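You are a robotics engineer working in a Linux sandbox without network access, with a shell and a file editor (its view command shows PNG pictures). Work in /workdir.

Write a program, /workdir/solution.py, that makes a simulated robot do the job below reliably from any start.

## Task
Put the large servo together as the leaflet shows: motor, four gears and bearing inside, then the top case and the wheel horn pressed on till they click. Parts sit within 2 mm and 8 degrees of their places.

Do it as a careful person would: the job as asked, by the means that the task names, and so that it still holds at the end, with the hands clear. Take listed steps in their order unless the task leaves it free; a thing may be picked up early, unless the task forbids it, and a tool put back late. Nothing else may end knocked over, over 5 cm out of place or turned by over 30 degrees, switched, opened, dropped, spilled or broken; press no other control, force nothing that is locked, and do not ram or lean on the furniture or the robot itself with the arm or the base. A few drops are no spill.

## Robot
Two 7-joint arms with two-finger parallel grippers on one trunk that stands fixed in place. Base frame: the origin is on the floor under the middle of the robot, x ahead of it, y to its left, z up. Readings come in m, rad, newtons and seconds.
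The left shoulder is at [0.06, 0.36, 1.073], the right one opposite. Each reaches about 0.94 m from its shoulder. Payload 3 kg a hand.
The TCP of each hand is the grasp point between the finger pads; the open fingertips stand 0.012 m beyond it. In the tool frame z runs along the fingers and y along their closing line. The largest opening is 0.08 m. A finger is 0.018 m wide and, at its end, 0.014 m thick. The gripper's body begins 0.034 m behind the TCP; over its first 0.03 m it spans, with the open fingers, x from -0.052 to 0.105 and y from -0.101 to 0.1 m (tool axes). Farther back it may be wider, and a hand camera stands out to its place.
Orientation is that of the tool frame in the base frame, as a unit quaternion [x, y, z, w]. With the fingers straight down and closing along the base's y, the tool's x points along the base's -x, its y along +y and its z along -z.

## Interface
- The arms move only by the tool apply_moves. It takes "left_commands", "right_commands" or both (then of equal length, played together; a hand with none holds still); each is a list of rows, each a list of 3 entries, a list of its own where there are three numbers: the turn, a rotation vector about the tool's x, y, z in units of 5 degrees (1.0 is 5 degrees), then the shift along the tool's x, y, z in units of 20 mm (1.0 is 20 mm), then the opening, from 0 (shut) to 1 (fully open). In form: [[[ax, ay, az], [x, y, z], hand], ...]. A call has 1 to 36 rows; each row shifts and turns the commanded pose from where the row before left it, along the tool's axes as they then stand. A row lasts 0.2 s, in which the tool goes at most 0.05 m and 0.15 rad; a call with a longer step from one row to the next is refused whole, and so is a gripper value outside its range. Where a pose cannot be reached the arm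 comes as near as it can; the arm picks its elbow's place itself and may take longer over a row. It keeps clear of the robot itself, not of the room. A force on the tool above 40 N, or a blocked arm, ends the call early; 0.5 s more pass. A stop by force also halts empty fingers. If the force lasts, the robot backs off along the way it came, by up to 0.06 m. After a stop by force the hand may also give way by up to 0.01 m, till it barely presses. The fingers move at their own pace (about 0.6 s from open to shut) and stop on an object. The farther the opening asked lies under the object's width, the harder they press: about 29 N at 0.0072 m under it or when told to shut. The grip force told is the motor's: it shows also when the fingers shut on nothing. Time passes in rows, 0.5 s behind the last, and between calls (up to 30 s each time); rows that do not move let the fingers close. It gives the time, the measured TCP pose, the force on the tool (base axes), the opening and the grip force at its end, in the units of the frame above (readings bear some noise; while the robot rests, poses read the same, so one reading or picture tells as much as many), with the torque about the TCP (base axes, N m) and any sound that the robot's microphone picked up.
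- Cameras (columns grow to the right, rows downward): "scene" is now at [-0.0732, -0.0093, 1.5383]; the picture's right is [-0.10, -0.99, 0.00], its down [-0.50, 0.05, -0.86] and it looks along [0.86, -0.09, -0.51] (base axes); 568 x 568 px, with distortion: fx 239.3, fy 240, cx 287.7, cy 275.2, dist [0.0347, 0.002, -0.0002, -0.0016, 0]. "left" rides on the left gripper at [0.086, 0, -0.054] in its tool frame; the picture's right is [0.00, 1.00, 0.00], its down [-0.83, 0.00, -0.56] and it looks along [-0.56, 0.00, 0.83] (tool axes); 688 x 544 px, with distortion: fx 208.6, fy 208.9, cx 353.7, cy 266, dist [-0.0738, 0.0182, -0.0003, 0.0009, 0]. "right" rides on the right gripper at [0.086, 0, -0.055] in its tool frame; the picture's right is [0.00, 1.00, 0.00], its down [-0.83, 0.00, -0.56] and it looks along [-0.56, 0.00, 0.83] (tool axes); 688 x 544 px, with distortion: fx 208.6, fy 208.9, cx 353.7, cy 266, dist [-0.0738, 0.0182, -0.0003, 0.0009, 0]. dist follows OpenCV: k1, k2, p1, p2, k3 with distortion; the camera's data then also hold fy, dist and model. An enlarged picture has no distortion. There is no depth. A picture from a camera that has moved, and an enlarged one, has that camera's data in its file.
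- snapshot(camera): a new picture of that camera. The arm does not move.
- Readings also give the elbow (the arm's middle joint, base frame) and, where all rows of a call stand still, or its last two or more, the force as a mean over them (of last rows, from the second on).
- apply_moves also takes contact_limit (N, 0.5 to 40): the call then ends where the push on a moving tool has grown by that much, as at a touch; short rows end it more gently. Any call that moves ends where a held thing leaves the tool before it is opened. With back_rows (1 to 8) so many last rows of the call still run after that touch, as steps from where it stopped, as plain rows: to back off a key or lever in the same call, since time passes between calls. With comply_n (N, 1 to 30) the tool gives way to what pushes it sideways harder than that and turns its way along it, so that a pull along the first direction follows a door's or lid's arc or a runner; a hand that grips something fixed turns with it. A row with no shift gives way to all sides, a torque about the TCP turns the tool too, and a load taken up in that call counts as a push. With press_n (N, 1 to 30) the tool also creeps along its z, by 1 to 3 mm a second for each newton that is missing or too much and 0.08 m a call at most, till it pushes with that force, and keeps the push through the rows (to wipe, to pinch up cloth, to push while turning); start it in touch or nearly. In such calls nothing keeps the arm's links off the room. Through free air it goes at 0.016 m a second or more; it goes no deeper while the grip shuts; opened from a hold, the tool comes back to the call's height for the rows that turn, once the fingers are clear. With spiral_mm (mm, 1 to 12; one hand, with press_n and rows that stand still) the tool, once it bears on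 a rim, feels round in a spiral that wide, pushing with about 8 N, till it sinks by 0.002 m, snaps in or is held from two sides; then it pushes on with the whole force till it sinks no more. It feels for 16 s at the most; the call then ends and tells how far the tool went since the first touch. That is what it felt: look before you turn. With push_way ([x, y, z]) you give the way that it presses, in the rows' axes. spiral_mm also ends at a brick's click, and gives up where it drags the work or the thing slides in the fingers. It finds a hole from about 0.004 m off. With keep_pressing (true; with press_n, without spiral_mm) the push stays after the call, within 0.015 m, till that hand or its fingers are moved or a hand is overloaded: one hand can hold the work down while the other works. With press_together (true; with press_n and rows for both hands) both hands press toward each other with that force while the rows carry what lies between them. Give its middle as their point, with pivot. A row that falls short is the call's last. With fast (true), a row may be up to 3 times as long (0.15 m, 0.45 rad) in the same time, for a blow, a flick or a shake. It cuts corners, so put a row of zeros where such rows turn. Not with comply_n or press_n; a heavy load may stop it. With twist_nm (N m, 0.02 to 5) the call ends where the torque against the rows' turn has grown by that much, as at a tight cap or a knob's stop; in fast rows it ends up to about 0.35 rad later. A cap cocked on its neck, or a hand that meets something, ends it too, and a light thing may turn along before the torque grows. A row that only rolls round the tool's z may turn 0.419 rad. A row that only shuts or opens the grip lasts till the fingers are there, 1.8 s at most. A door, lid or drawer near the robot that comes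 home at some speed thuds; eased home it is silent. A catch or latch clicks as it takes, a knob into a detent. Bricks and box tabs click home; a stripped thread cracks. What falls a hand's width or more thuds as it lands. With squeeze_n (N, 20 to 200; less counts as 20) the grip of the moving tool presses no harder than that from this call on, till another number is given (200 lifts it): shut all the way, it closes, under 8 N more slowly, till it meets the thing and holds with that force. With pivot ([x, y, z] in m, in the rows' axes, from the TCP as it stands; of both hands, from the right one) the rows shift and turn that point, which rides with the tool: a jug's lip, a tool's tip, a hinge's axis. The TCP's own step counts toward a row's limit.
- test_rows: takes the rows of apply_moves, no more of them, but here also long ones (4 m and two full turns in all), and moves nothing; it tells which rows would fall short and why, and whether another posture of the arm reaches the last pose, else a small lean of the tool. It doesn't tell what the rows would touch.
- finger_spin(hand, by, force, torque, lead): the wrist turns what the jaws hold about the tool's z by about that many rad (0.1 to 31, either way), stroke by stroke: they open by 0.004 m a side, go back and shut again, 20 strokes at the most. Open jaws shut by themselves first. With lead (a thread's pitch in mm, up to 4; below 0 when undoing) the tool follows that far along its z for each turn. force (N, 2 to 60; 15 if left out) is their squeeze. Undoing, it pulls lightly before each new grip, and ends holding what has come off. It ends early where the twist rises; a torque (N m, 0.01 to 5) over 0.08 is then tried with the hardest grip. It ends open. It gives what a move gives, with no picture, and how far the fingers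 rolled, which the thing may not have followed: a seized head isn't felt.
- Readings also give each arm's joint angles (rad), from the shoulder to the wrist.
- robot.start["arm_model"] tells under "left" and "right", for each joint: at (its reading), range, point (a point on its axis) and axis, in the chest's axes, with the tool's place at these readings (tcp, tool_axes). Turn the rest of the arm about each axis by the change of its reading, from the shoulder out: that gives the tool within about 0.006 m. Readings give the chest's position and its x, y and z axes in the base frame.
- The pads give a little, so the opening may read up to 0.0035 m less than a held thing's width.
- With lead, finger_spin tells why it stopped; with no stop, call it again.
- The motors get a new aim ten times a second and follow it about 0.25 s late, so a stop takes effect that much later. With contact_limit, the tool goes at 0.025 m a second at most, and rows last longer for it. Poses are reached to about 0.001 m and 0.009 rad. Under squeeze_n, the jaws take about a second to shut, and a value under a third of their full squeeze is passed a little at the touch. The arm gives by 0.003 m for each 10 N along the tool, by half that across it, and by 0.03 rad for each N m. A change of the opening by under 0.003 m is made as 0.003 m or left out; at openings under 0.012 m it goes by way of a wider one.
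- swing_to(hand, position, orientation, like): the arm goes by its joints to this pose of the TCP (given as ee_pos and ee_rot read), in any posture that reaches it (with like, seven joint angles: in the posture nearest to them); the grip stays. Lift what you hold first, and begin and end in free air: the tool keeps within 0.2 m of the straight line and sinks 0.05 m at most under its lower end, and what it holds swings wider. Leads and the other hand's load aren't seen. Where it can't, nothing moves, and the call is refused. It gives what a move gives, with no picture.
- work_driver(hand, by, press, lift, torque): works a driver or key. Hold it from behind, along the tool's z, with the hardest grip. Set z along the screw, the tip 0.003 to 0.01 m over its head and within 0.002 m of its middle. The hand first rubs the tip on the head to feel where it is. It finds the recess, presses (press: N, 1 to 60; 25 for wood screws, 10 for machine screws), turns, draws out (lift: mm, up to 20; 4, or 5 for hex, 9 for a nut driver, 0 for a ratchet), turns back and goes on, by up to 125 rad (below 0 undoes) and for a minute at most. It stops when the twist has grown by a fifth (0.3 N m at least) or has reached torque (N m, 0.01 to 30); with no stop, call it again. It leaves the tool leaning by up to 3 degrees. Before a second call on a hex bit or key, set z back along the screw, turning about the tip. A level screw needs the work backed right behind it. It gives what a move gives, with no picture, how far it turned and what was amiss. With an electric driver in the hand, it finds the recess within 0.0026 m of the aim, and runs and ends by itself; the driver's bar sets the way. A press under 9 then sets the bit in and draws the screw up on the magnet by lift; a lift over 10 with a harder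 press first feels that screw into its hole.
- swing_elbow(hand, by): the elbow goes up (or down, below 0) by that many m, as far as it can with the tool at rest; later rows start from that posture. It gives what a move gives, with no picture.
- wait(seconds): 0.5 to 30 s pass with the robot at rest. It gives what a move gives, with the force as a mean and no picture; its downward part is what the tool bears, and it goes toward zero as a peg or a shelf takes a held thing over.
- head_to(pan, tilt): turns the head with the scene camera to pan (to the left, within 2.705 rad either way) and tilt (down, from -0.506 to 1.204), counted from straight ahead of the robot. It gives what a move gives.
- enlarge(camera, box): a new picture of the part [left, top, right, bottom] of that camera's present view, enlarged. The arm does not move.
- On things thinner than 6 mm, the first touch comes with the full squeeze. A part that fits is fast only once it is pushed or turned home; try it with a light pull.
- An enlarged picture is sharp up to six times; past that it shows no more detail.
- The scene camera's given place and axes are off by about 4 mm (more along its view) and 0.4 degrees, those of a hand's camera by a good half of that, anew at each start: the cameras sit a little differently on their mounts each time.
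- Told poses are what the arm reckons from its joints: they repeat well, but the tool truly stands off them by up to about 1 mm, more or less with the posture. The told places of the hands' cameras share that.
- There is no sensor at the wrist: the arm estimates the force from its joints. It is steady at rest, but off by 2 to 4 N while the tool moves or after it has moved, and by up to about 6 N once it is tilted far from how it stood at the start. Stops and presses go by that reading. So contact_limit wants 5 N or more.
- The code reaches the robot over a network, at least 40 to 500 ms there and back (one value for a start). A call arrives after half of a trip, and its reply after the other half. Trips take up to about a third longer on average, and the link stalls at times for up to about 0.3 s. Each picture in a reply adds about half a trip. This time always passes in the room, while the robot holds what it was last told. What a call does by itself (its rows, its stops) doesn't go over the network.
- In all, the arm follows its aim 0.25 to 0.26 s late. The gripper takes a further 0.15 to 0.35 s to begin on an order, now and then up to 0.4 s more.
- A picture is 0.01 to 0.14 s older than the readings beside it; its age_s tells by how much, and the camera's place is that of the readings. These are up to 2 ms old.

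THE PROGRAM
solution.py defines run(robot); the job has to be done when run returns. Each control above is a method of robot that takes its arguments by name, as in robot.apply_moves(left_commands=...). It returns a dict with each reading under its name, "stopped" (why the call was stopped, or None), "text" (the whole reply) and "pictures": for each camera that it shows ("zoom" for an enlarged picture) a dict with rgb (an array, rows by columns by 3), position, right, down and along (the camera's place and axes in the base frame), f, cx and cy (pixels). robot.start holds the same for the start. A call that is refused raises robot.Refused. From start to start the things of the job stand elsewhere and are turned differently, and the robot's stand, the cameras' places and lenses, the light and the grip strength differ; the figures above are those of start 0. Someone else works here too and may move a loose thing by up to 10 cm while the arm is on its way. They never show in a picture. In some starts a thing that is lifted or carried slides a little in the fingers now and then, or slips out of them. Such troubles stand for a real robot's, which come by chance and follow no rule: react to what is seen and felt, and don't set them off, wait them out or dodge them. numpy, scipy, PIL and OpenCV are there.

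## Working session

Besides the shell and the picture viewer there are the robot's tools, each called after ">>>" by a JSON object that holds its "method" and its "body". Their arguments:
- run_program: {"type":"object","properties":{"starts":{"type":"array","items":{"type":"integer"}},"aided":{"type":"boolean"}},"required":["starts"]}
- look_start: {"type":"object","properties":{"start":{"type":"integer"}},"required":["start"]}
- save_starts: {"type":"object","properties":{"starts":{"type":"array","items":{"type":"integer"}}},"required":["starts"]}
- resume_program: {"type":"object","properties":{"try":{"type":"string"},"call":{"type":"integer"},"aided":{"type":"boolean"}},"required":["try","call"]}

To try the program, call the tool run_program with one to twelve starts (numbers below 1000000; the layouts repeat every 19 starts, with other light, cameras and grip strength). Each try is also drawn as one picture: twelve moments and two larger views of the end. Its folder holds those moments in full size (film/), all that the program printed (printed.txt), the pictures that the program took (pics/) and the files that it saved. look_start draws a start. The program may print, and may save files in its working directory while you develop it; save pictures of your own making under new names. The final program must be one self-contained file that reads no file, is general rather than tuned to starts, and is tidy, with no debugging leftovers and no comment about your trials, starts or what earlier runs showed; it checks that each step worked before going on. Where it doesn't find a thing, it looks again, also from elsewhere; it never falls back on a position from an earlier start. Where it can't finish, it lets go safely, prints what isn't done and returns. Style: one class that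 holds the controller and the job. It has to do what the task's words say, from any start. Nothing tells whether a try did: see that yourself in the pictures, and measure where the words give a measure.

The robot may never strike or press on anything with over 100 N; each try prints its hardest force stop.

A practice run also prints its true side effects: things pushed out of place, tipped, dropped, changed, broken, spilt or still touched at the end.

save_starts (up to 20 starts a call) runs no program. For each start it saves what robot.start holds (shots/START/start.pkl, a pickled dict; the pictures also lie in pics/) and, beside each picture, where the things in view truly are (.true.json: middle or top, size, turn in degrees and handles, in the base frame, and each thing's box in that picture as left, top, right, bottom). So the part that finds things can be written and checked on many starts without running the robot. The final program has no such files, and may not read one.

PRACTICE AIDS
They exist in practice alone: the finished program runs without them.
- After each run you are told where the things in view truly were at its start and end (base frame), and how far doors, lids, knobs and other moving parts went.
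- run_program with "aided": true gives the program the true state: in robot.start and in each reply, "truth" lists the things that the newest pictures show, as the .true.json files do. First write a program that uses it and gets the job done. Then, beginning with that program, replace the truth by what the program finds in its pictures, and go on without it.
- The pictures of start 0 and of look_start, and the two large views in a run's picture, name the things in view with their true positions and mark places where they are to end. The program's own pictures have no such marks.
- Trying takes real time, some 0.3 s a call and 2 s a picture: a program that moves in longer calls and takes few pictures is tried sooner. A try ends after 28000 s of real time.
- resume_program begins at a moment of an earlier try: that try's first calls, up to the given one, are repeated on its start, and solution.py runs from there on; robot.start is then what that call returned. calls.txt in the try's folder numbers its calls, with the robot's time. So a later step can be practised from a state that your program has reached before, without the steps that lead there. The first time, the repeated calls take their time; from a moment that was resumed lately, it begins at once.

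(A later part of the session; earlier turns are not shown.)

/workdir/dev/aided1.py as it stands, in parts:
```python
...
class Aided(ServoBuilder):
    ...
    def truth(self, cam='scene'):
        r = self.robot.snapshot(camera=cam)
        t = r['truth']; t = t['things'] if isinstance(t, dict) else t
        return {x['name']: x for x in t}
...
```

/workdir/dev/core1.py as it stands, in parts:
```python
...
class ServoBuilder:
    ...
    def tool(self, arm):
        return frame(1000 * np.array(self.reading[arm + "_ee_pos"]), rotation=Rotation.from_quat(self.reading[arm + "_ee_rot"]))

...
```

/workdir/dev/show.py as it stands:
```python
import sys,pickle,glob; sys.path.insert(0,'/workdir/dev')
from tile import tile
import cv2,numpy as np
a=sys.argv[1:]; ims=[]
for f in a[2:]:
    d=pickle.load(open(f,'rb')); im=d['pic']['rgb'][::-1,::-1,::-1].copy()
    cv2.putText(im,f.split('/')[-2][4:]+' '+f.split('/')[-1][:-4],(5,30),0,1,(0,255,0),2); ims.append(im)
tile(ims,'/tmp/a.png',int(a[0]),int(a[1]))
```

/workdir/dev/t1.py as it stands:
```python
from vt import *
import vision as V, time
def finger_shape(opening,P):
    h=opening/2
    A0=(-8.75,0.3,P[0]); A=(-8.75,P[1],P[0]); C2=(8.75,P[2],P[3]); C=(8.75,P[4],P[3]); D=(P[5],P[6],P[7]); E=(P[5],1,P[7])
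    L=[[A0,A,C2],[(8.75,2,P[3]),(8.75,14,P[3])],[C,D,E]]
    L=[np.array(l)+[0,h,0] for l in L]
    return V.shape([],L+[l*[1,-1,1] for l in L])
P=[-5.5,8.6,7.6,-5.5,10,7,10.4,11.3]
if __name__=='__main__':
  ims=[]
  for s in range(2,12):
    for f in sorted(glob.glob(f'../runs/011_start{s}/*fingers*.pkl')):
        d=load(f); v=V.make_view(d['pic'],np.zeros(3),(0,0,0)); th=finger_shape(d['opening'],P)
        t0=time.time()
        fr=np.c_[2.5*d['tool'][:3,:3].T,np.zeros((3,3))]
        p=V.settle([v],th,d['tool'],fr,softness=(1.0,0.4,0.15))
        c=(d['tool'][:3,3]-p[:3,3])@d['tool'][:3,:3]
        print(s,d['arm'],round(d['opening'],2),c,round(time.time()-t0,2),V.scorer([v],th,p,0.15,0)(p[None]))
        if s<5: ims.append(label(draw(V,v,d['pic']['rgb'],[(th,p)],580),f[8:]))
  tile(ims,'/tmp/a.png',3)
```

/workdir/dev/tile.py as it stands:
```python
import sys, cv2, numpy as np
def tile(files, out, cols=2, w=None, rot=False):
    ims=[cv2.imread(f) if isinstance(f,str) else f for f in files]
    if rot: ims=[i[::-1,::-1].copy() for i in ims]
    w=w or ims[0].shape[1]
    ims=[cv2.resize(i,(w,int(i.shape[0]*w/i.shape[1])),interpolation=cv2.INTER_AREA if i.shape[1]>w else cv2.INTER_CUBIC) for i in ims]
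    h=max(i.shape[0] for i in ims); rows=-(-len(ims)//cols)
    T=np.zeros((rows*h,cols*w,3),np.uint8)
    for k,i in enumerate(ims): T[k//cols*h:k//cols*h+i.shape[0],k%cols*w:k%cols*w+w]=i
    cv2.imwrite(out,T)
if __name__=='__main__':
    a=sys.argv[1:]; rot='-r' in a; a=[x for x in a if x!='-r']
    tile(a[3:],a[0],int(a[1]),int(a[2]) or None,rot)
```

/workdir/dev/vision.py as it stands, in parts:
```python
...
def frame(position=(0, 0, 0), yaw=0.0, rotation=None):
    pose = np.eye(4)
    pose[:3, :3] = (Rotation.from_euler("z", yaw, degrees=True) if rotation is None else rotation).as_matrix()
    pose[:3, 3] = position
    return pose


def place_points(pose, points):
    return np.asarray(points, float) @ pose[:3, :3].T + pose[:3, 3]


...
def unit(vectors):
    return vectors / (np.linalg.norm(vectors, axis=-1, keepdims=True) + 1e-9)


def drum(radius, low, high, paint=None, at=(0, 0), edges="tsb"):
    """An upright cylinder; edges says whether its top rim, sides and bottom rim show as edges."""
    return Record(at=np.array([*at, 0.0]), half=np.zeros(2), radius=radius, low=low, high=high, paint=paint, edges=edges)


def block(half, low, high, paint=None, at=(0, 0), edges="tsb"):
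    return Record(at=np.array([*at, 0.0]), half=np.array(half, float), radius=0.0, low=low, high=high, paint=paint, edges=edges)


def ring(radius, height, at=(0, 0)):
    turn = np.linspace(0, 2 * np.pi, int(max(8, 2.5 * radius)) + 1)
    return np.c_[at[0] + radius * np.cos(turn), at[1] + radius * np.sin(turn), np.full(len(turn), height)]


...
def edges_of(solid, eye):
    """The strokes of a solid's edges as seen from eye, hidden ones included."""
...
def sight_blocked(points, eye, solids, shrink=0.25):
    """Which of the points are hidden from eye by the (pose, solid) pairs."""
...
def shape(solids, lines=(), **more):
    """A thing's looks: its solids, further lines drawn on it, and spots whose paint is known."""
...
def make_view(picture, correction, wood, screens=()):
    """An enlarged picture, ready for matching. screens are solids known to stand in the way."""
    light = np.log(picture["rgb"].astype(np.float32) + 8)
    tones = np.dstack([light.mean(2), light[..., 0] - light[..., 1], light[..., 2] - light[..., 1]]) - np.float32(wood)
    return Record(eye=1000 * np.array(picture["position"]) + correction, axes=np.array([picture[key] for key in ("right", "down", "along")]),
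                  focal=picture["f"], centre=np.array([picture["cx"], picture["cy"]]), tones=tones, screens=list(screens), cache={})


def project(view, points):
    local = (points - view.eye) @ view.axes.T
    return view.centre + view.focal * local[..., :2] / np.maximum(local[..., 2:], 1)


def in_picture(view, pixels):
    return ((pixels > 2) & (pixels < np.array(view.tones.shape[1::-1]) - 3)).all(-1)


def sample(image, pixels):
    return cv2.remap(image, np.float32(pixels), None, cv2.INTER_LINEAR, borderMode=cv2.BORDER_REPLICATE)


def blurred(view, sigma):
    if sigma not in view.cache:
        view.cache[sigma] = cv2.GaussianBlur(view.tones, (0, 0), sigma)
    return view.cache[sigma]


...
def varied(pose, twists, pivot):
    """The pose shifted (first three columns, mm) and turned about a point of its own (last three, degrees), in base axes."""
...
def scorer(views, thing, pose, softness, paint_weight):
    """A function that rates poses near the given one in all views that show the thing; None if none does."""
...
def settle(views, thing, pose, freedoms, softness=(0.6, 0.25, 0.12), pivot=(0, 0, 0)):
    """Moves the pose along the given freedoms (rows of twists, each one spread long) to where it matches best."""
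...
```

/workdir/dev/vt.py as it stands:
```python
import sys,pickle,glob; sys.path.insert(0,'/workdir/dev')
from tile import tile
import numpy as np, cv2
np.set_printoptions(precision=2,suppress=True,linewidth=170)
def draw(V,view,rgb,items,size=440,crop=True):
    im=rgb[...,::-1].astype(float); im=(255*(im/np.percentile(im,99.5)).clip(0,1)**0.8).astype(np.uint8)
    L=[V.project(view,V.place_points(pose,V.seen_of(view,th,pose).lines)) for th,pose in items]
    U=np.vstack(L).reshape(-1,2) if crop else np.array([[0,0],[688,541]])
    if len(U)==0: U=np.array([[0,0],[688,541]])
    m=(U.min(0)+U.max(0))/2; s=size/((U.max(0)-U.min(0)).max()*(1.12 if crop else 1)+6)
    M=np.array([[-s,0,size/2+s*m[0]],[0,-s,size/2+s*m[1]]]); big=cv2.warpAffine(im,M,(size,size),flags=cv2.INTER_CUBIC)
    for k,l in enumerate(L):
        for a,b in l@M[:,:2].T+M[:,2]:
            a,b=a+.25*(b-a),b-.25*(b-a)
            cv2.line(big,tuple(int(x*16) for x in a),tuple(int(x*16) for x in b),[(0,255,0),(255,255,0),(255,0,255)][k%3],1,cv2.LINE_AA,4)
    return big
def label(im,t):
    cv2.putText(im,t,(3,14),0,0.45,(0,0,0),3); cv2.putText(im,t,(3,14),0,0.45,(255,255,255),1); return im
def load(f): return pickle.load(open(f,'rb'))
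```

View /tmp/a.png

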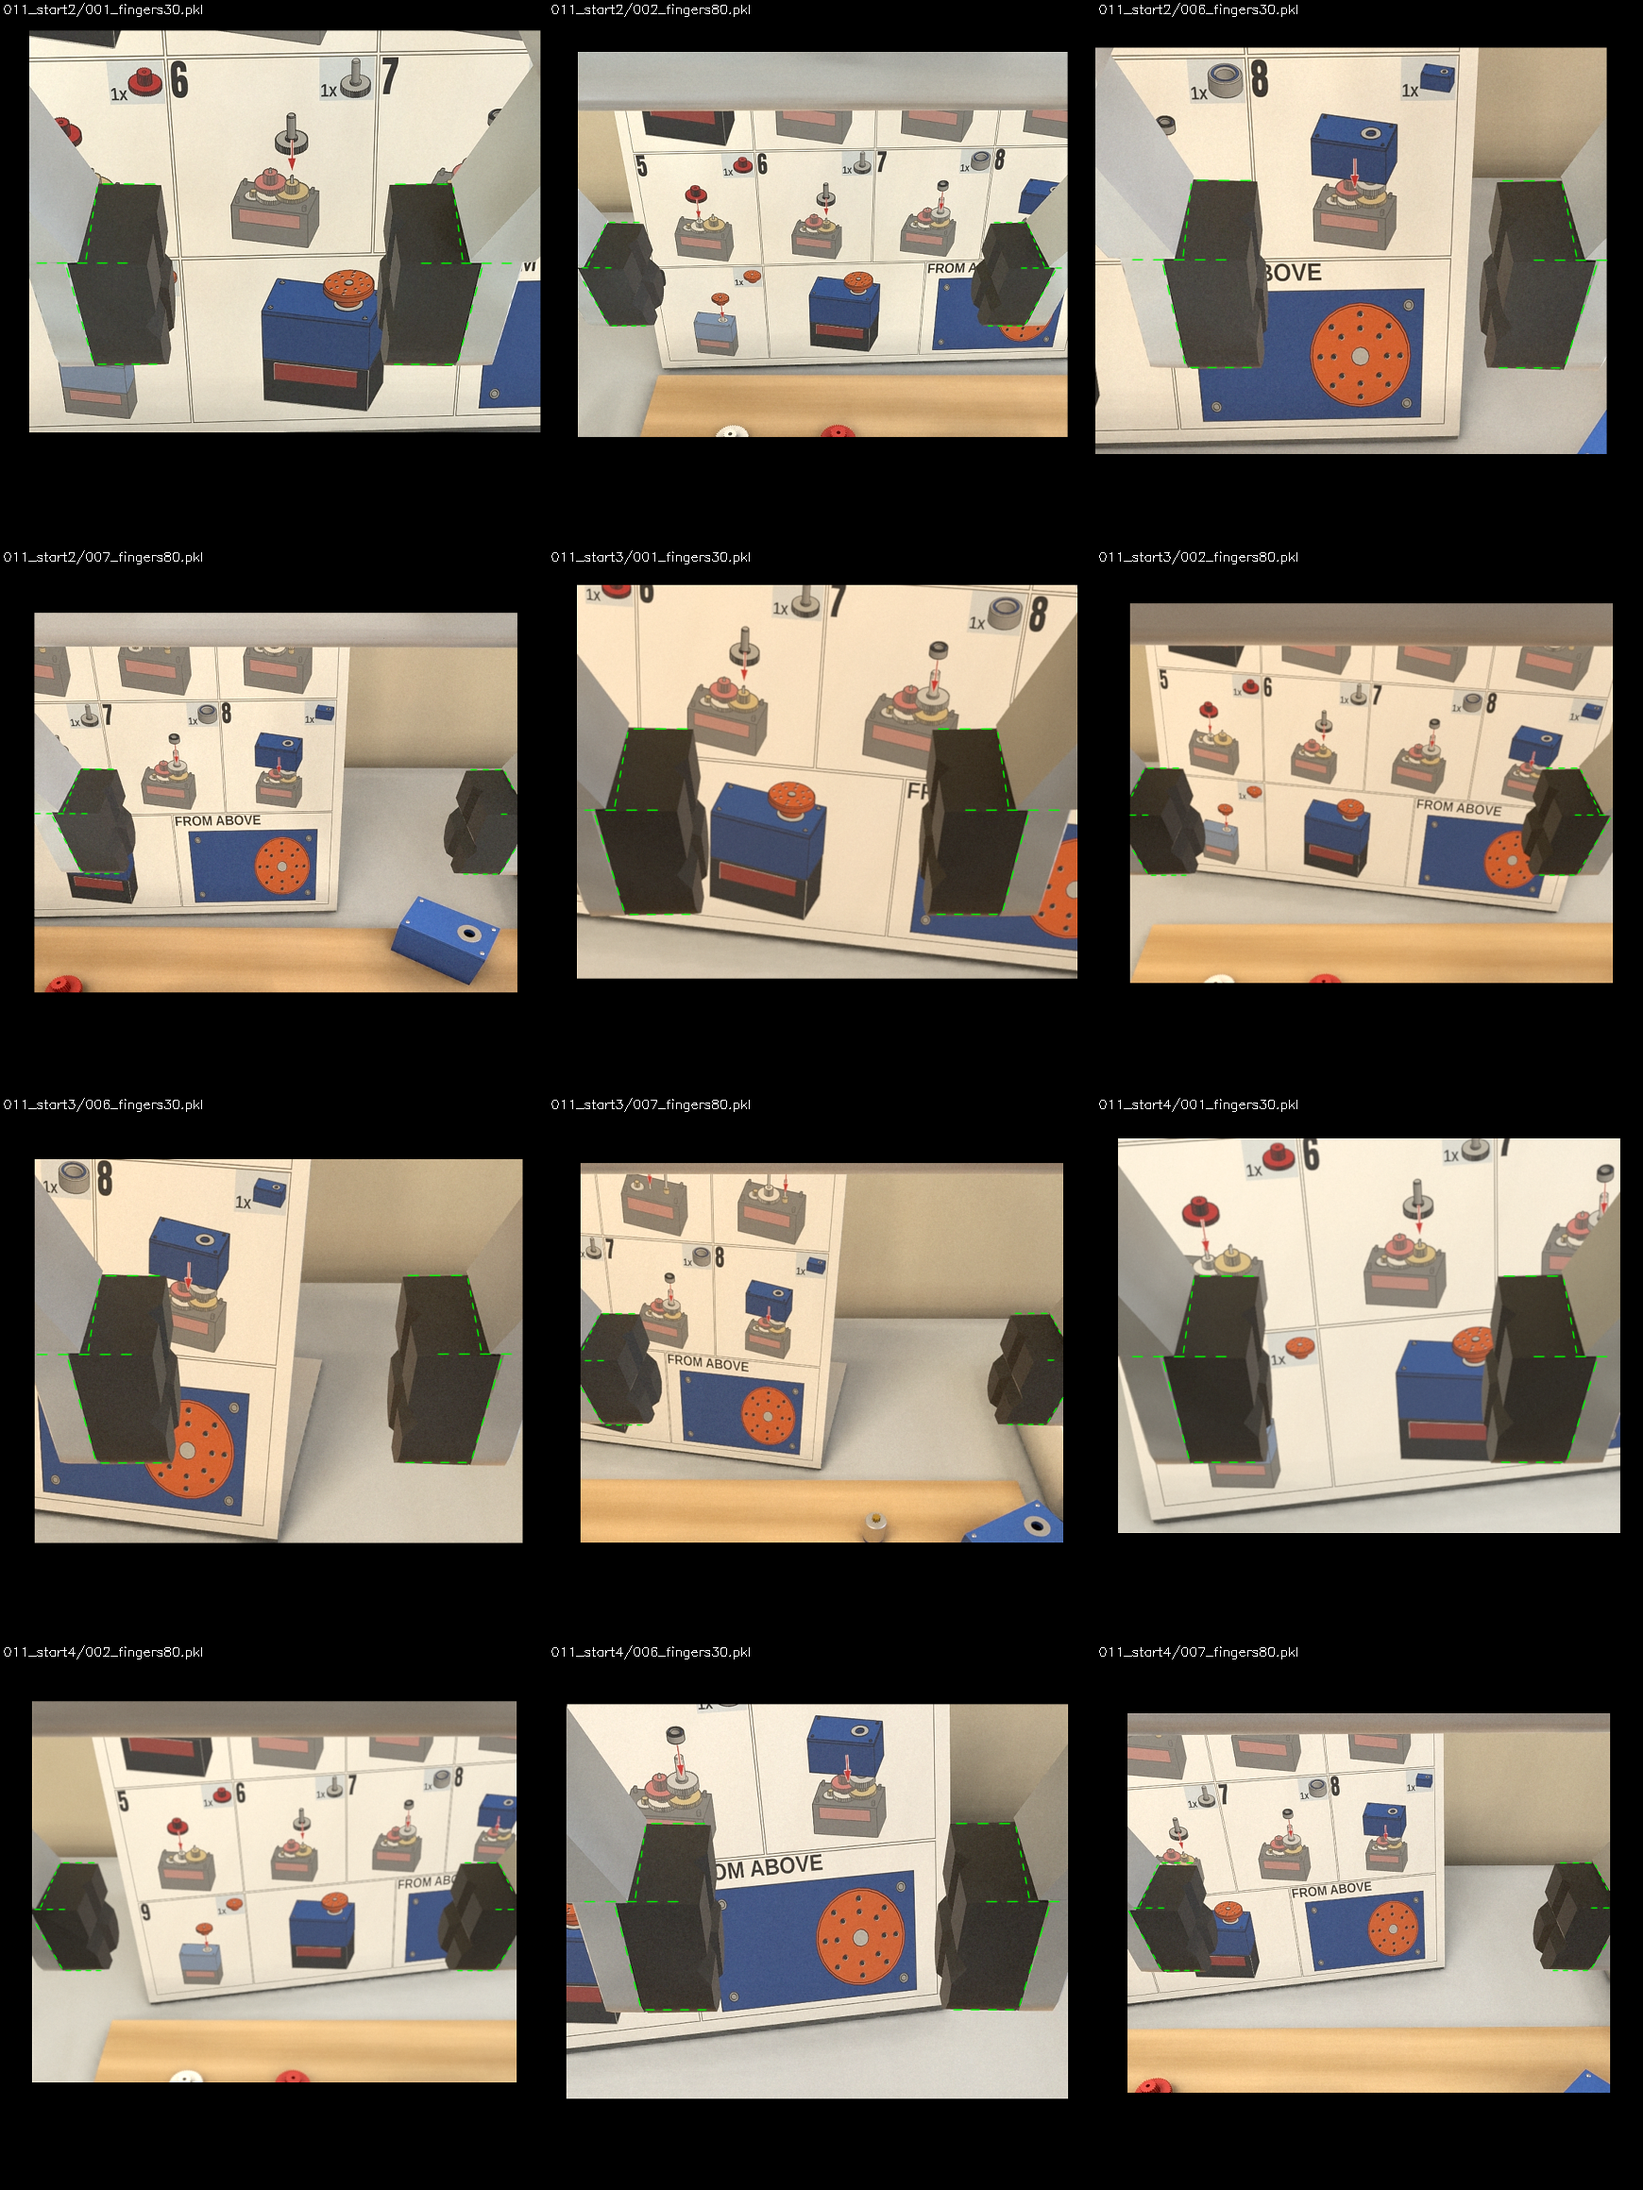

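```bash
cd /workdir/dev; cat > bundle.py <<'EOF'
from vt import *
import vision as V
def all_lines(view,th,pose):
    eye=V.place_points(np.linalg.inv(pose),view.eye)
    return V.place_points(pose,np.concatenate(th.marks+[p for s in th.solids for p in V.edges_of(s,eye)]))
def measure(view,th,pose,w,soft):
    L=all_lines(view,th,pose); M=L.mean(1)
    keep=~V.sight_blocked(M,view.eye,[(pose,s) for s in th.solids]+view.screens)&V.in_picture(view,V.project(view,M))
    U=V.project(view,L); sc=view.focal/((M-view.eye)@view.axes[2]); way=U[:,1]-U[:,0]; n=V.unit(way)[:,::-1]*[1,-1]
    sig=max(1,round(2*soft*np.median(sc))/2); T=V.blurred(view,sig)
    o=np.linspace(-w,w,41); st=0
    for sh in (0.1,0.3,0.5,0.7,0.9):
        P=(U[:,0]+sh*way)[:,None]+n[:,None]*(o[None]*sc[:,None])[...,None]
        st=st+V.sample(T,P+n[:,None]*sig)-V.sample(T,P-n[:,None]*sig)
    S=np.sqrt((st/5)**2@[1,2,2]); k=(S*np.exp(-0.5*(o/w*1.3)**2)).argmax(1); r=np.arange(len(k))
    for _ in range(6):
        k=k.clip(1,39); k=k+np.where(S[r,k+1]>S[r,k],1,np.where(S[r,k-1]>S[r,k],-1,0))
    ok=(k>0)&(k<40); k=k.clip(1,39); a,b,c=S[r,k-1],S[r,k],S[r,k+1]
    off=o[k]+(o[1]-o[0])*(0.5*(a-c)/(a-2*b+c-1e-9)).clip(-1,1)
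    wt=keep*ok*(b/(b+0.12))**2*np.minimum(np.linalg.norm(way,axis=1)/sc,3)/3
    return n/sc[:,None],off,wt,keep
def bundle(make,theta,groups,stages=((1.2,.25),(0.8,.2),(0.6,.12),(0.4,.1),(0.4,.1),(0.3,.1)),prior=1.0,fixed=()):
    """groups: Records with views, pose, free (k x 6); make(theta, view) -> shape"""
    theta=np.array(theta,float)+1e-3*np.pi; th0=theta.copy(); nt=len(theta); idx=np.cumsum([nt]+[len(g.free) for g in groups]); N=idx[-1]
    for g in groups: g.x=np.zeros(len(g.free))
    for w,soft in stages:
        rows=[]
        for gi,g in enumerate(groups):
            pose=V.varied(g.pose,g.x[None]@g.free,(0,0,0))[0]
            for v in g.views:
                th=make(theta,v); n,off,wt,_=measure(v,th,pose,w,soft); f=lambda t,p:(V.project(v,all_lines(v,t,p).mean(1))*n).sum(1)
                f0=f(th,pose); J=np.zeros((len(f0),N))
                for k in range(nt):
                    if k not in fixed: J[:,k]=(f(make(theta+1e-5*np.eye(nt)[k],v),pose)-f0)/1e-5
                for k in range(len(g.x)): J[:,idx[gi]+k]=(f(th,V.varied(g.pose,(g.x+1e-5*np.eye(len(g.x))[k])[None]@g.free,(0,0,0))[0])-f0)/1e-5
                rows.append((J[wt>0],off[wt>0],wt[wt>0]))
        J,r,wt=[np.concatenate(x) for x in zip(*rows)]; dx=np.zeros(N); x0=np.r_[theta-th0,np.concatenate([g.x for g in groups])]
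        pr=np.r_[np.full(nt,1/prior**2),np.ones(N-nt)]*0.02
        for it in range(8):
            e=r-J@dx; W=wt/(1+(e/(w*(0.6 if it<2 else 0.25)))**2); H=J.T@(J*W[:,None])+np.diag(pr); dx=np.linalg.solve(H,J.T@(W*r)-pr*x0)
        theta+=dx[:nt]
        for gi,g in enumerate(groups): g.x+=dx[idx[gi]:idx[gi+1]]
    for g in groups: g.found=V.varied(g.pose,g.x[None]@g.free,(0,0,0))[0]
    return theta,0.15*np.sqrt(np.diag(np.linalg.inv(H))[:nt]),np.median(abs(r-J@dx))
EOF
cat > t2.py <<'EOF'
from bundle import *
from t1 import finger_shape,P
def fs(opening,P):
    h=opening/2
    A0=(P[8],2,P[0]); A=(P[8],P[1],P[0]); C2=(8.75,P[2],P[3]); C=(8.75,P[4],P[3]); D=(P[5],P[6],P[7]); E=(P[5],2,P[7])
    L=[[A0,A,C2],[C,D,E]]
    L=[np.array(l)+[0,h,0] for l in L]
    return V.shape([],L+[l*[1,-1,1] for l in L])
G=[]
for s in range(2,12):
    fl=sorted(glob.glob(f'../runs/011_start{s}/*fingers*.pkl'))
    for pair in (fl[:2],fl[2:]):
        vs=[]
        for f in pair:
            d=load(f); v=V.make_view(d['pic'],np.zeros(3),(0,0,0)); v.opening=d['opening']; vs.append(v)
        fr=np.c_[2.5*d['tool'][:3,:3].T,np.zeros((3,3))]
        p=V.settle([v],finger_shape(d['opening'],P),d['tool'],fr,softness=(1.0,0.4,0.15))
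        G.append(V.Record(views=vs,pose=p,free=np.vstack([fr,np.c_[np.zeros((3,3)),0.25*np.eye(3)]]),tool=d['tool']))
th,sd,m=bundle(lambda t,v:fs(v.opening,t),P+[-8.75],G,fixed=(3,)); print(th,sd,m)
C=np.array([(g.tool[:3,3]-g.found[:3,3])@g.tool[:3,:3] for g in G]); print(C.mean(0),C.std(0), np.array([g.x[3:]*.25 for g in G]).std(0))
D=[]
for g,c in zip(G,C):
    D.append([(g.tool[:3,3]-V.settle([v],fs(v.opening,th),g.tool,g.free[:3],softness=(1.0,0.4,0.15))[:3,3])@g.tool[:3,:3]-c for v in g.views])
print(np.mean(D,0),np.std(D,0))
EOF
time python t2.py
```

```text
[-5.47  8.07  8.06 -5.5   9.32  8.25  9.52 10.12 -8.46] [0.19 0.08 0.08 1.06 0.07 0.27 0.07 0.16 0.26] 0.03294553619913034
[-1.33  0.02  0.62] [1.73 1.57 1.97] [0.1  0.02 0.11]
[[-0.01 -0.01  0.03]
 [ 0.01  0.03  0.  ]] [[0.11 0.02 0.06]
 [0.06 0.05 0.03]]
real	0m4.829s
user	0m4.827s
sys	0m0.833s
```

```bash
cd /workdir; python dev/show.py 4 420 runs/010_start1/*{output,bearing,horn}_{pre45,pre0,above,case}.pkl runs/010_start1/0{66,68,71,72}*.pkl
```

```text
(no output)
```

View /tmp/a.png

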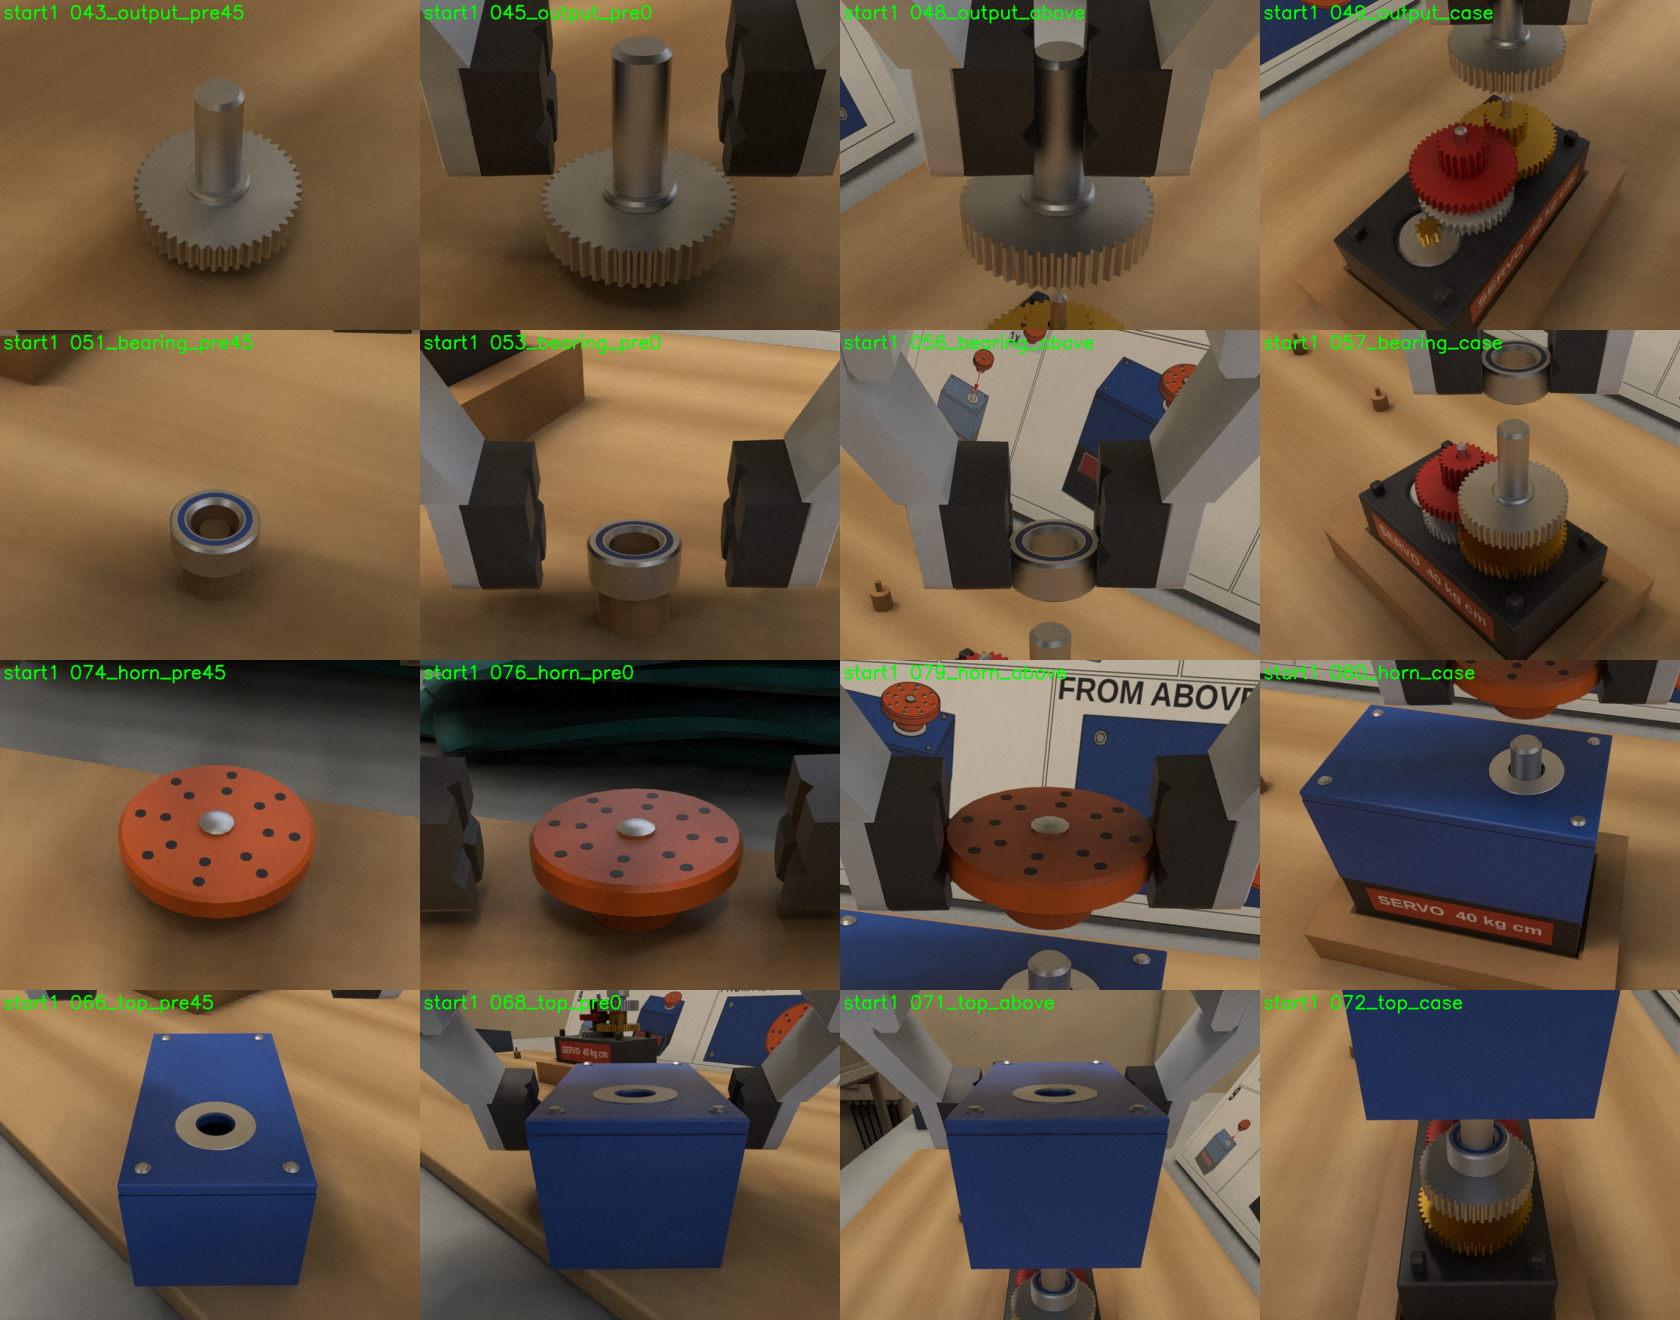

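```bash
cd /workdir/dev; cat > data.py <<'EOF'
from bundle import *
import os
from vision import drum,block,ring,shape,Record,frame
TRUE = {'motor': 'servo motor', 'bearing': 'ball bearing', 'top': 'servo top case', 'horn': 'wheel horn','nylon':'nylon gear','brass':'brass gear','alloy':'alloy gear','output':'output gear'}
SHIFT=np.array([0.,0,0])
def pads(opening):
    L=[np.array(l)+[0,opening/2,0]+SHIFT for l in ([(-8.46,2,-5.47),(-8.46,8.07,-5.47),(8.75,8.07,-5.5)],[(8.75,9.32,-5.5),(8.25,9.52,10.12),(8.25,2,10.12)])]
    return shape([],L+[l*[1,-1,1] for l in L])
def screens(tool,opening):
    h=opening/2; S=[]
    for s in (1,-1): S+=[block((10,8),-7,12,at=(0,s*(h+7))),block((11,12),-36,-6,at=(0,s*(h+19)))]
    return [(tool,x) for x in S+[block((30,101),-70,-33)]]
RUNS=['010_start1','010_start2']+[f'011_start{s}' for s in range(2,12)]
_c={}
def calib(run,arm):
    if (run,arm) not in _c:
        ds=[d for d in map(load,sorted(glob.glob(f'../runs/{run}/*fingers80.pkl'))+sorted(glob.glob(f'../runs/{run}/*survey.pkl'))) if d['arm']==arm]; d=ds[0]
        v=V.make_view(d['pic'],np.zeros(3),(0,0,0))
        p=V.settle([v],pads(d['opening']),d['tool'],np.c_[2.5*d['tool'][:3,:3].T,np.zeros((3,3))],softness=(1.0,0.4,0.15))
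        _c[run,arm]=(d['tool'][:3,3]-p[:3,3])@d['tool'][:3,:3],np.median(V.make_view(ds[2]['pic'],0,0).tones[200:].reshape(-1,3),0)
    return _c[run,arm]
def view(f):
    d=load(f); c,wood=calib(f.split('/')[2],d['arm'])
    v=V.make_view(d['pic'],d['tool'][:3,:3]@c,wood,screens(d['tool'],d['opening'])); v.d=d; v.f=f[8:-4]; return v
def tpose(t): return frame([t['centre'][0]*1000,t['centre'][1]*1000,t['foot_top_z'][0]*1000],t['yaw']+90)
XYZ=np.eye(6)[:3]; XYZW=np.eye(6)[[0,1,2,5]]
def gear(t,paint): return shape([drum(t[0],0,t[1],paint,edges='tb'),drum(t[5],0.5,t[1]-.5,edges='s') ,drum(t[2],t[1],t[3],paint,edges='t'),drum(t[6],t[1]+.5,t[3]-.5,edges='s')],[ring(t[4],t[3])])
def gear(t,paint): return shape([drum(t[0],0,t[1],paint),drum(t[2],t[1],t[3],paint,edges='ts')],[ring(t[4],t[3])])
def dots(r,z,a): return [ring(a,z,(r*np.cos(k*np.pi/4),r*np.sin(k*np.pi/4))) for k in range(8)]
M={
'motor':([9,24.3,3.2,30,3,8.3,25,0.5],lambda t:shape([drum(t[0],t[7],t[4],'blue'),drum(t[0],t[4],t[1],'grey',edges='ts'),drum(t[2],t[6],t[3],'brass',edges='ts')],[ring(t[5],t[6])])),
'nylon':([13.6,4,5.2,11,1.7],lambda t:gear(t,'grey')),
'brass':([15.4,4,6.2,12,1.7],lambda t:gear(t,'brass')),
'alloy':([14.6,4,6.2,13,1.7],lambda t:gear(t,'red')),
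'output':([14.6,6,4,27.2,3.2,28,5.5,6.6],lambda t:shape([drum(t[0],0,t[1],'grey'),drum(t[6],t[1],t[7],edges='b'),drum(t[2],t[7],t[3],edges='ts')],[ring(t[4],t[5])])),
'bearing':([7.8,0.6,6.3,6.2,5.1,7],lambda t:shape([drum(t[0],t[1],t[2],edges='tsb')],[ring(t[3],t[5]),ring(t[4],t[5])])),
'horn':([17,8.5,12.3,7.5,0.5,13,9,13.5,1,2.9,13.2],lambda t:shape([drum(t[0],t[1],t[2],'orange'),drum(t[3],t[4],t[1],'orange',edges='sb')],dots(t[6],t[5],t[8])+dots(t[7],t[5],t[8])+[ring(t[9],t[10])])),
'top':([21,38,35,8.5,4.3,-17,35.2,17,34,1.6],lambda t:shape([block(t[:2],0,t[2],'blue')],[ring(t[3],t[6],(0,t[5])),ring(t[4],t[6],(0,t[5]))]+[ring(t[9],t[6],(a*t[7],b*t[8])) for a in (1,-1) for b in (1,-1)])),
}
EOF
cat > t3.py <<'EOF'
from data import *
ims=[]; OUT={}
for key in sys.argv[1:]:
    t0,make=M[key]; G=[]
    for run in RUNS:
        fl=sorted(glob.glob(f'../runs/{run}/*{key}_pre*.pkl'))
        sets=[fl[i:i+3] for i in range(0,len(fl),3)] if run<'011' else [[f] for f in fl]
        for fs in sets:
            vs=[view(f) for f in fs]; t=vs[-1].d['truth'].get(TRUE[key])
            if not t: continue
            p=tpose(t); fr=(XYZW if key in('top','horn') else XYZ)*1.5
            G.append(Record(views=vs,truth=p,pose=V.settle(vs,make(t0),p,fr),free=fr))
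    fixed={'motor':(3,),'bearing':(5,),'horn':(5,),'output':(5,)}.get(key,())
    th,sd,m=bundle(lambda t,v:make(t),t0,G,fixed=fixed,stages=((0.8,.25),(0.6,.2),(0.5,.15),(0.5,.15)) if key in('nylon','brass','alloy','output') else ((0.6,.2),(0.5,.12),(0.4,.1),(0.3,.1)))
    E=np.array([V.place_points(np.linalg.inv(g.views[0].d['tool']),g.found[:3,3])-V.place_points(np.linalg.inv(g.views[0].d['tool']),g.truth[:3,3]) for g in G])
    print(key,th,sd,round(m,3),'\n   vs truth (tool axes)',E.mean(0),E.std(0),'multi',E[:2].ravel())
    for v in G[0].views[::2]: ims.append(label(draw(V,v,v.d['pic']['rgb'],[(make(th),G[0].found)],400),v.f))
tile(ims,'/tmp/a.png',4)
EOF
time python t3.py motor nylon brass alloy output bearing horn top
```

```text
motor [ 9.08 24.55  3.49 30.    3.54  8.51 25.2   0.56] [0.02 0.04 0.03 1.06 0.06 0.06 0.04 0.06] 0.039 
   vs truth (tool axes) [-0.07 -0.59  0.03] [2.17 1.55 1.59] multi [ 7.03 -5.3  -4.99 -1.21  0.16 -0.33]
nylon [13.95  4.    5.57 10.86  1.76] [0.04 0.05 0.03 0.06 0.05] 0.078 
   vs truth (tool axes) [ 1.98 -0.67 -1.32] [1.9  1.57 1.21] multi [ 7.94 -5.52 -5.13  1.28 -0.57 -0.53]
brass [15.69  3.8   6.53 11.64  1.76] [0.03 0.04 0.02 0.04 0.05] 0.086 
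   vs truth (tool axes) [ 1.36 -0.06 -1.14] [0.59 0.54 0.66] multi [ 1.06  0.74 -1.02  0.64  0.31 -2.37]Traceback (most recent call last):
  File "/workdir/dev/t3.py", line 14, in <module>
    th,sd,m=bundle(lambda t,v:make(t),t0,G,fixed=fixed,stages=((0.8,.25),(0.6,.2),(0.5,.15),(0.5,.15)) if key in('nylon','brass','alloy','output') else ((0.6,.2),(0.5,.12),(0.4,.1),(0.3,.1)))
            ~~~~~~^^^^^^^^^^^^^^^^^^^^^^^^^^^^^^^^^^^^^^^^^^^^^^^^^^^^^^^^^^^^^^^^^^^^^^^^^^^^^^^^^^^^^^^^^^^^^^^^^^^^^^^^^^^^^^^^^^^^^^^^^^^^^^^^^^^^^^^^^^^^^^^^^^^^^^^^^^^^^^^^^^^^^^^^^^^^^
  File "/workdir/dev/bundle.py", line 34, in bundle
    if k not in fixed: J[:,k]=(f(make(theta+1e-5*np.eye(nt)[k],v),pose)-f0)/1e-5
                               ~^^^^^^^^^^^^^^^^^^^^^^^^^^^^^^^^^^^^^^^
  File "/workdir/dev/bundle.py", line 31, in <lambda>
    th=make(theta,v); n,off,wt,_=measure(v,th,pose,w,soft); f=lambda t,p:(V.project(v,all_lines(v,t,p).mean(1))*n).sum(1)
                                                                          ~~~~~~~~~~~~~~~~~~~~~~~~~~~~~~~~~~~~~^~
ValueError: operands could not be broadcast together with shapes (105,2) (107,2) 

real	0m15.530s
user	0m16.447s
sys	0m0.519s
```

View /tmp/a.png

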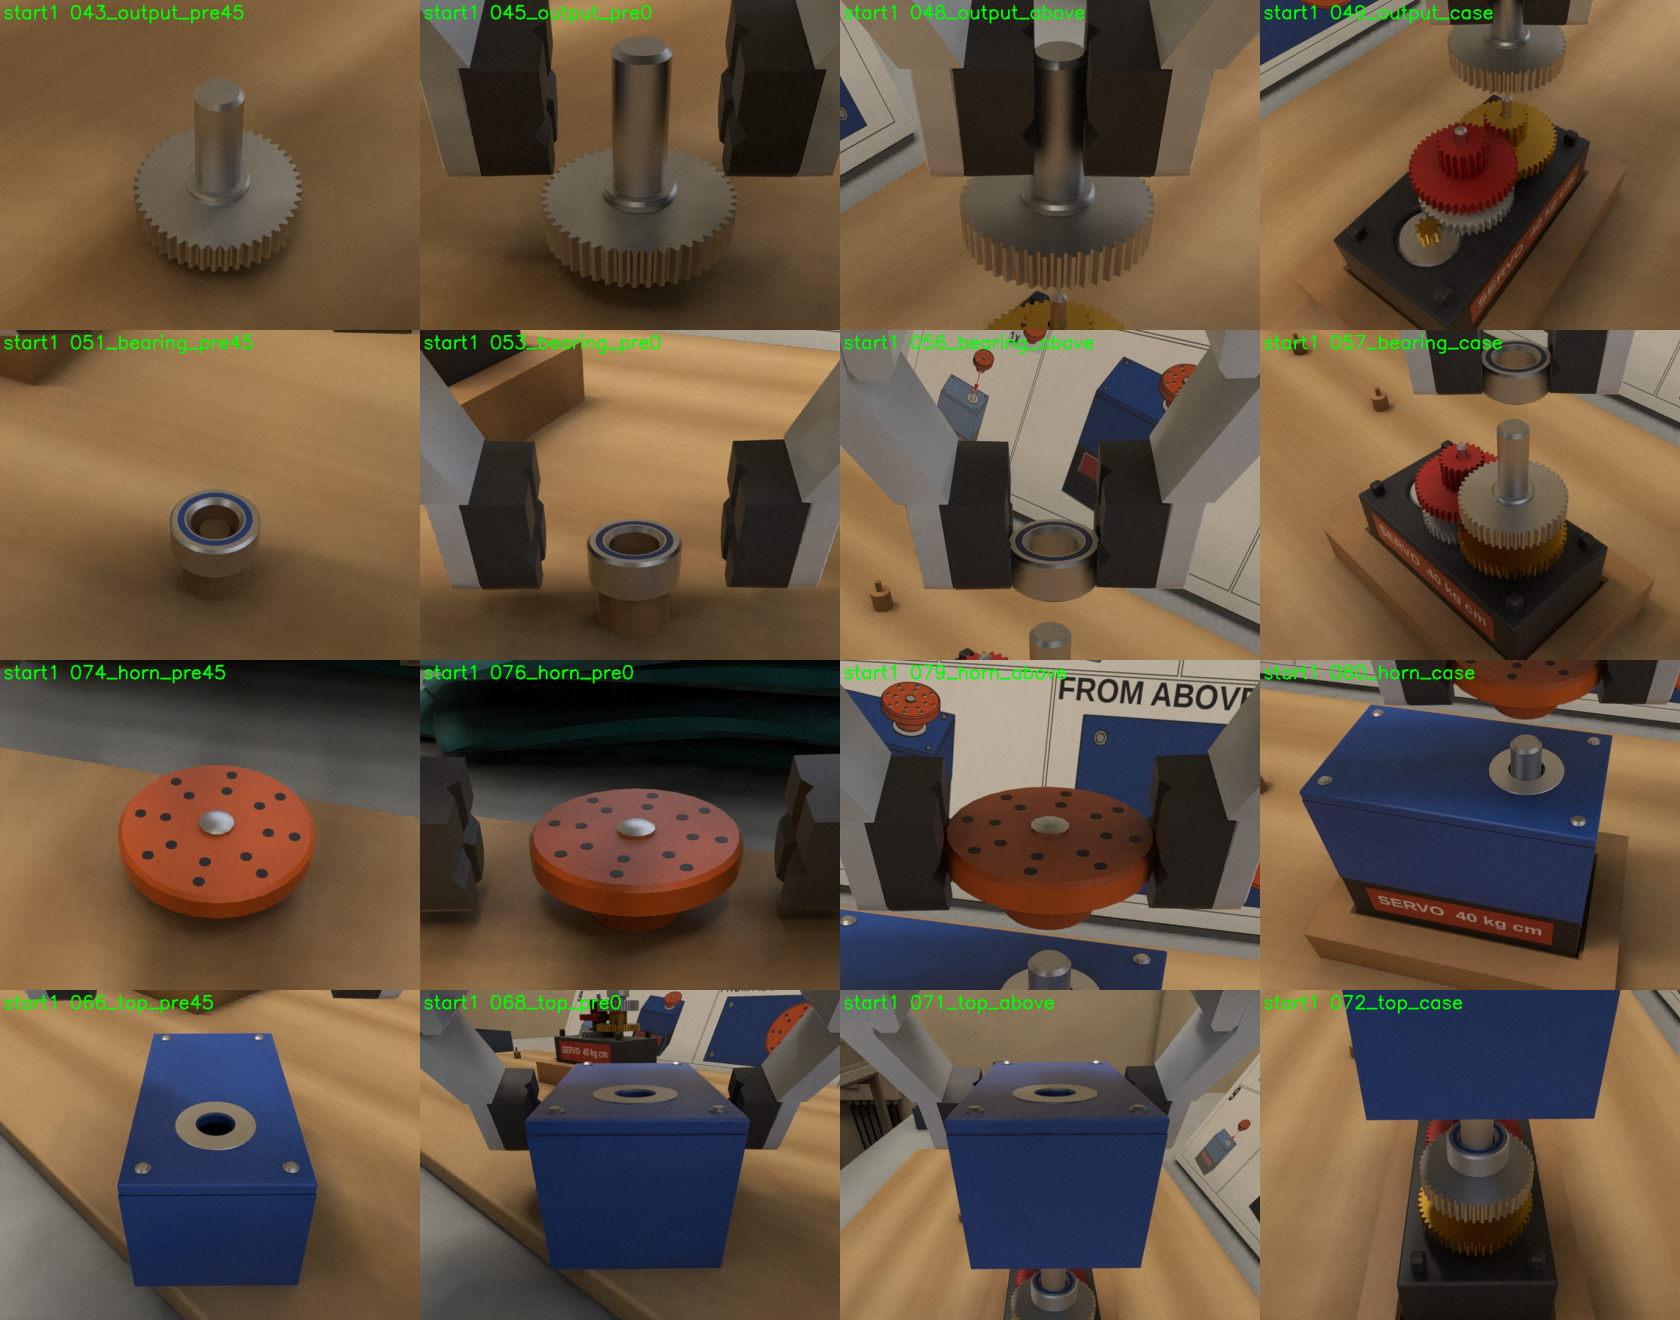

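```bash
cd /workdir/dev; sed -i 's/1e-5/1e-7/g' bundle.py; cat > t4.py <<'EOF'
from data import *
ims=[]
for run in RUNS[:2]:
    for f in sorted(glob.glob(f'../runs/{run}/*fingers*.pkl')):
        d=load(f); v=V.make_view(d['pic'],np.zeros(3),(0,0,0)); th=pads(d['opening'])
        p=V.settle([v],th,d['tool'],np.c_[2.5*d['tool'][:3,:3].T,np.zeros((3,3))],softness=(1.0,0.4,0.15))
        print(f,d['arm'],(d['tool'][:3,3]-p[:3,3])@d['tool'][:3,:3],V.scorer([v],th,p,0.15,0)(p[None]))
        if run==RUNS[0]: ims.append(label(draw(V,v,d['pic']['rgb'],[(th,p)],400),f[8:]))
tile(ims,'/tmp/a.png',4)
EOF
python t4.py
```

```text
../runs/010_start1/001_fingers30.pkl left [-3.38  1.28  4.93] [0.86]
../runs/010_start1/002_fingers80.pkl left [ 4.45 -3.76 -0.03] [0.46]
../runs/010_start1/006_fingers30.pkl right [ 0.11  2.06 -0.9 ] [0.85]
../runs/010_start1/007_fingers80.pkl right [ 0.17  2.15 -0.95] [0.81]
../runs/010_start2/001_fingers30.pkl left [ 0.59 -1.48 -3.03] [0.86]
../runs/010_start2/002_fingers80.pkl left [ 0.72 -1.51 -3.05] [0.85]
../runs/010_start2/006_fingers30.pkl right [ 1.77  4.53 -0.41] [0.86]
../runs/010_start2/007_fingers80.pkl right [ 1.91  4.58 -0.58] [0.83]
```

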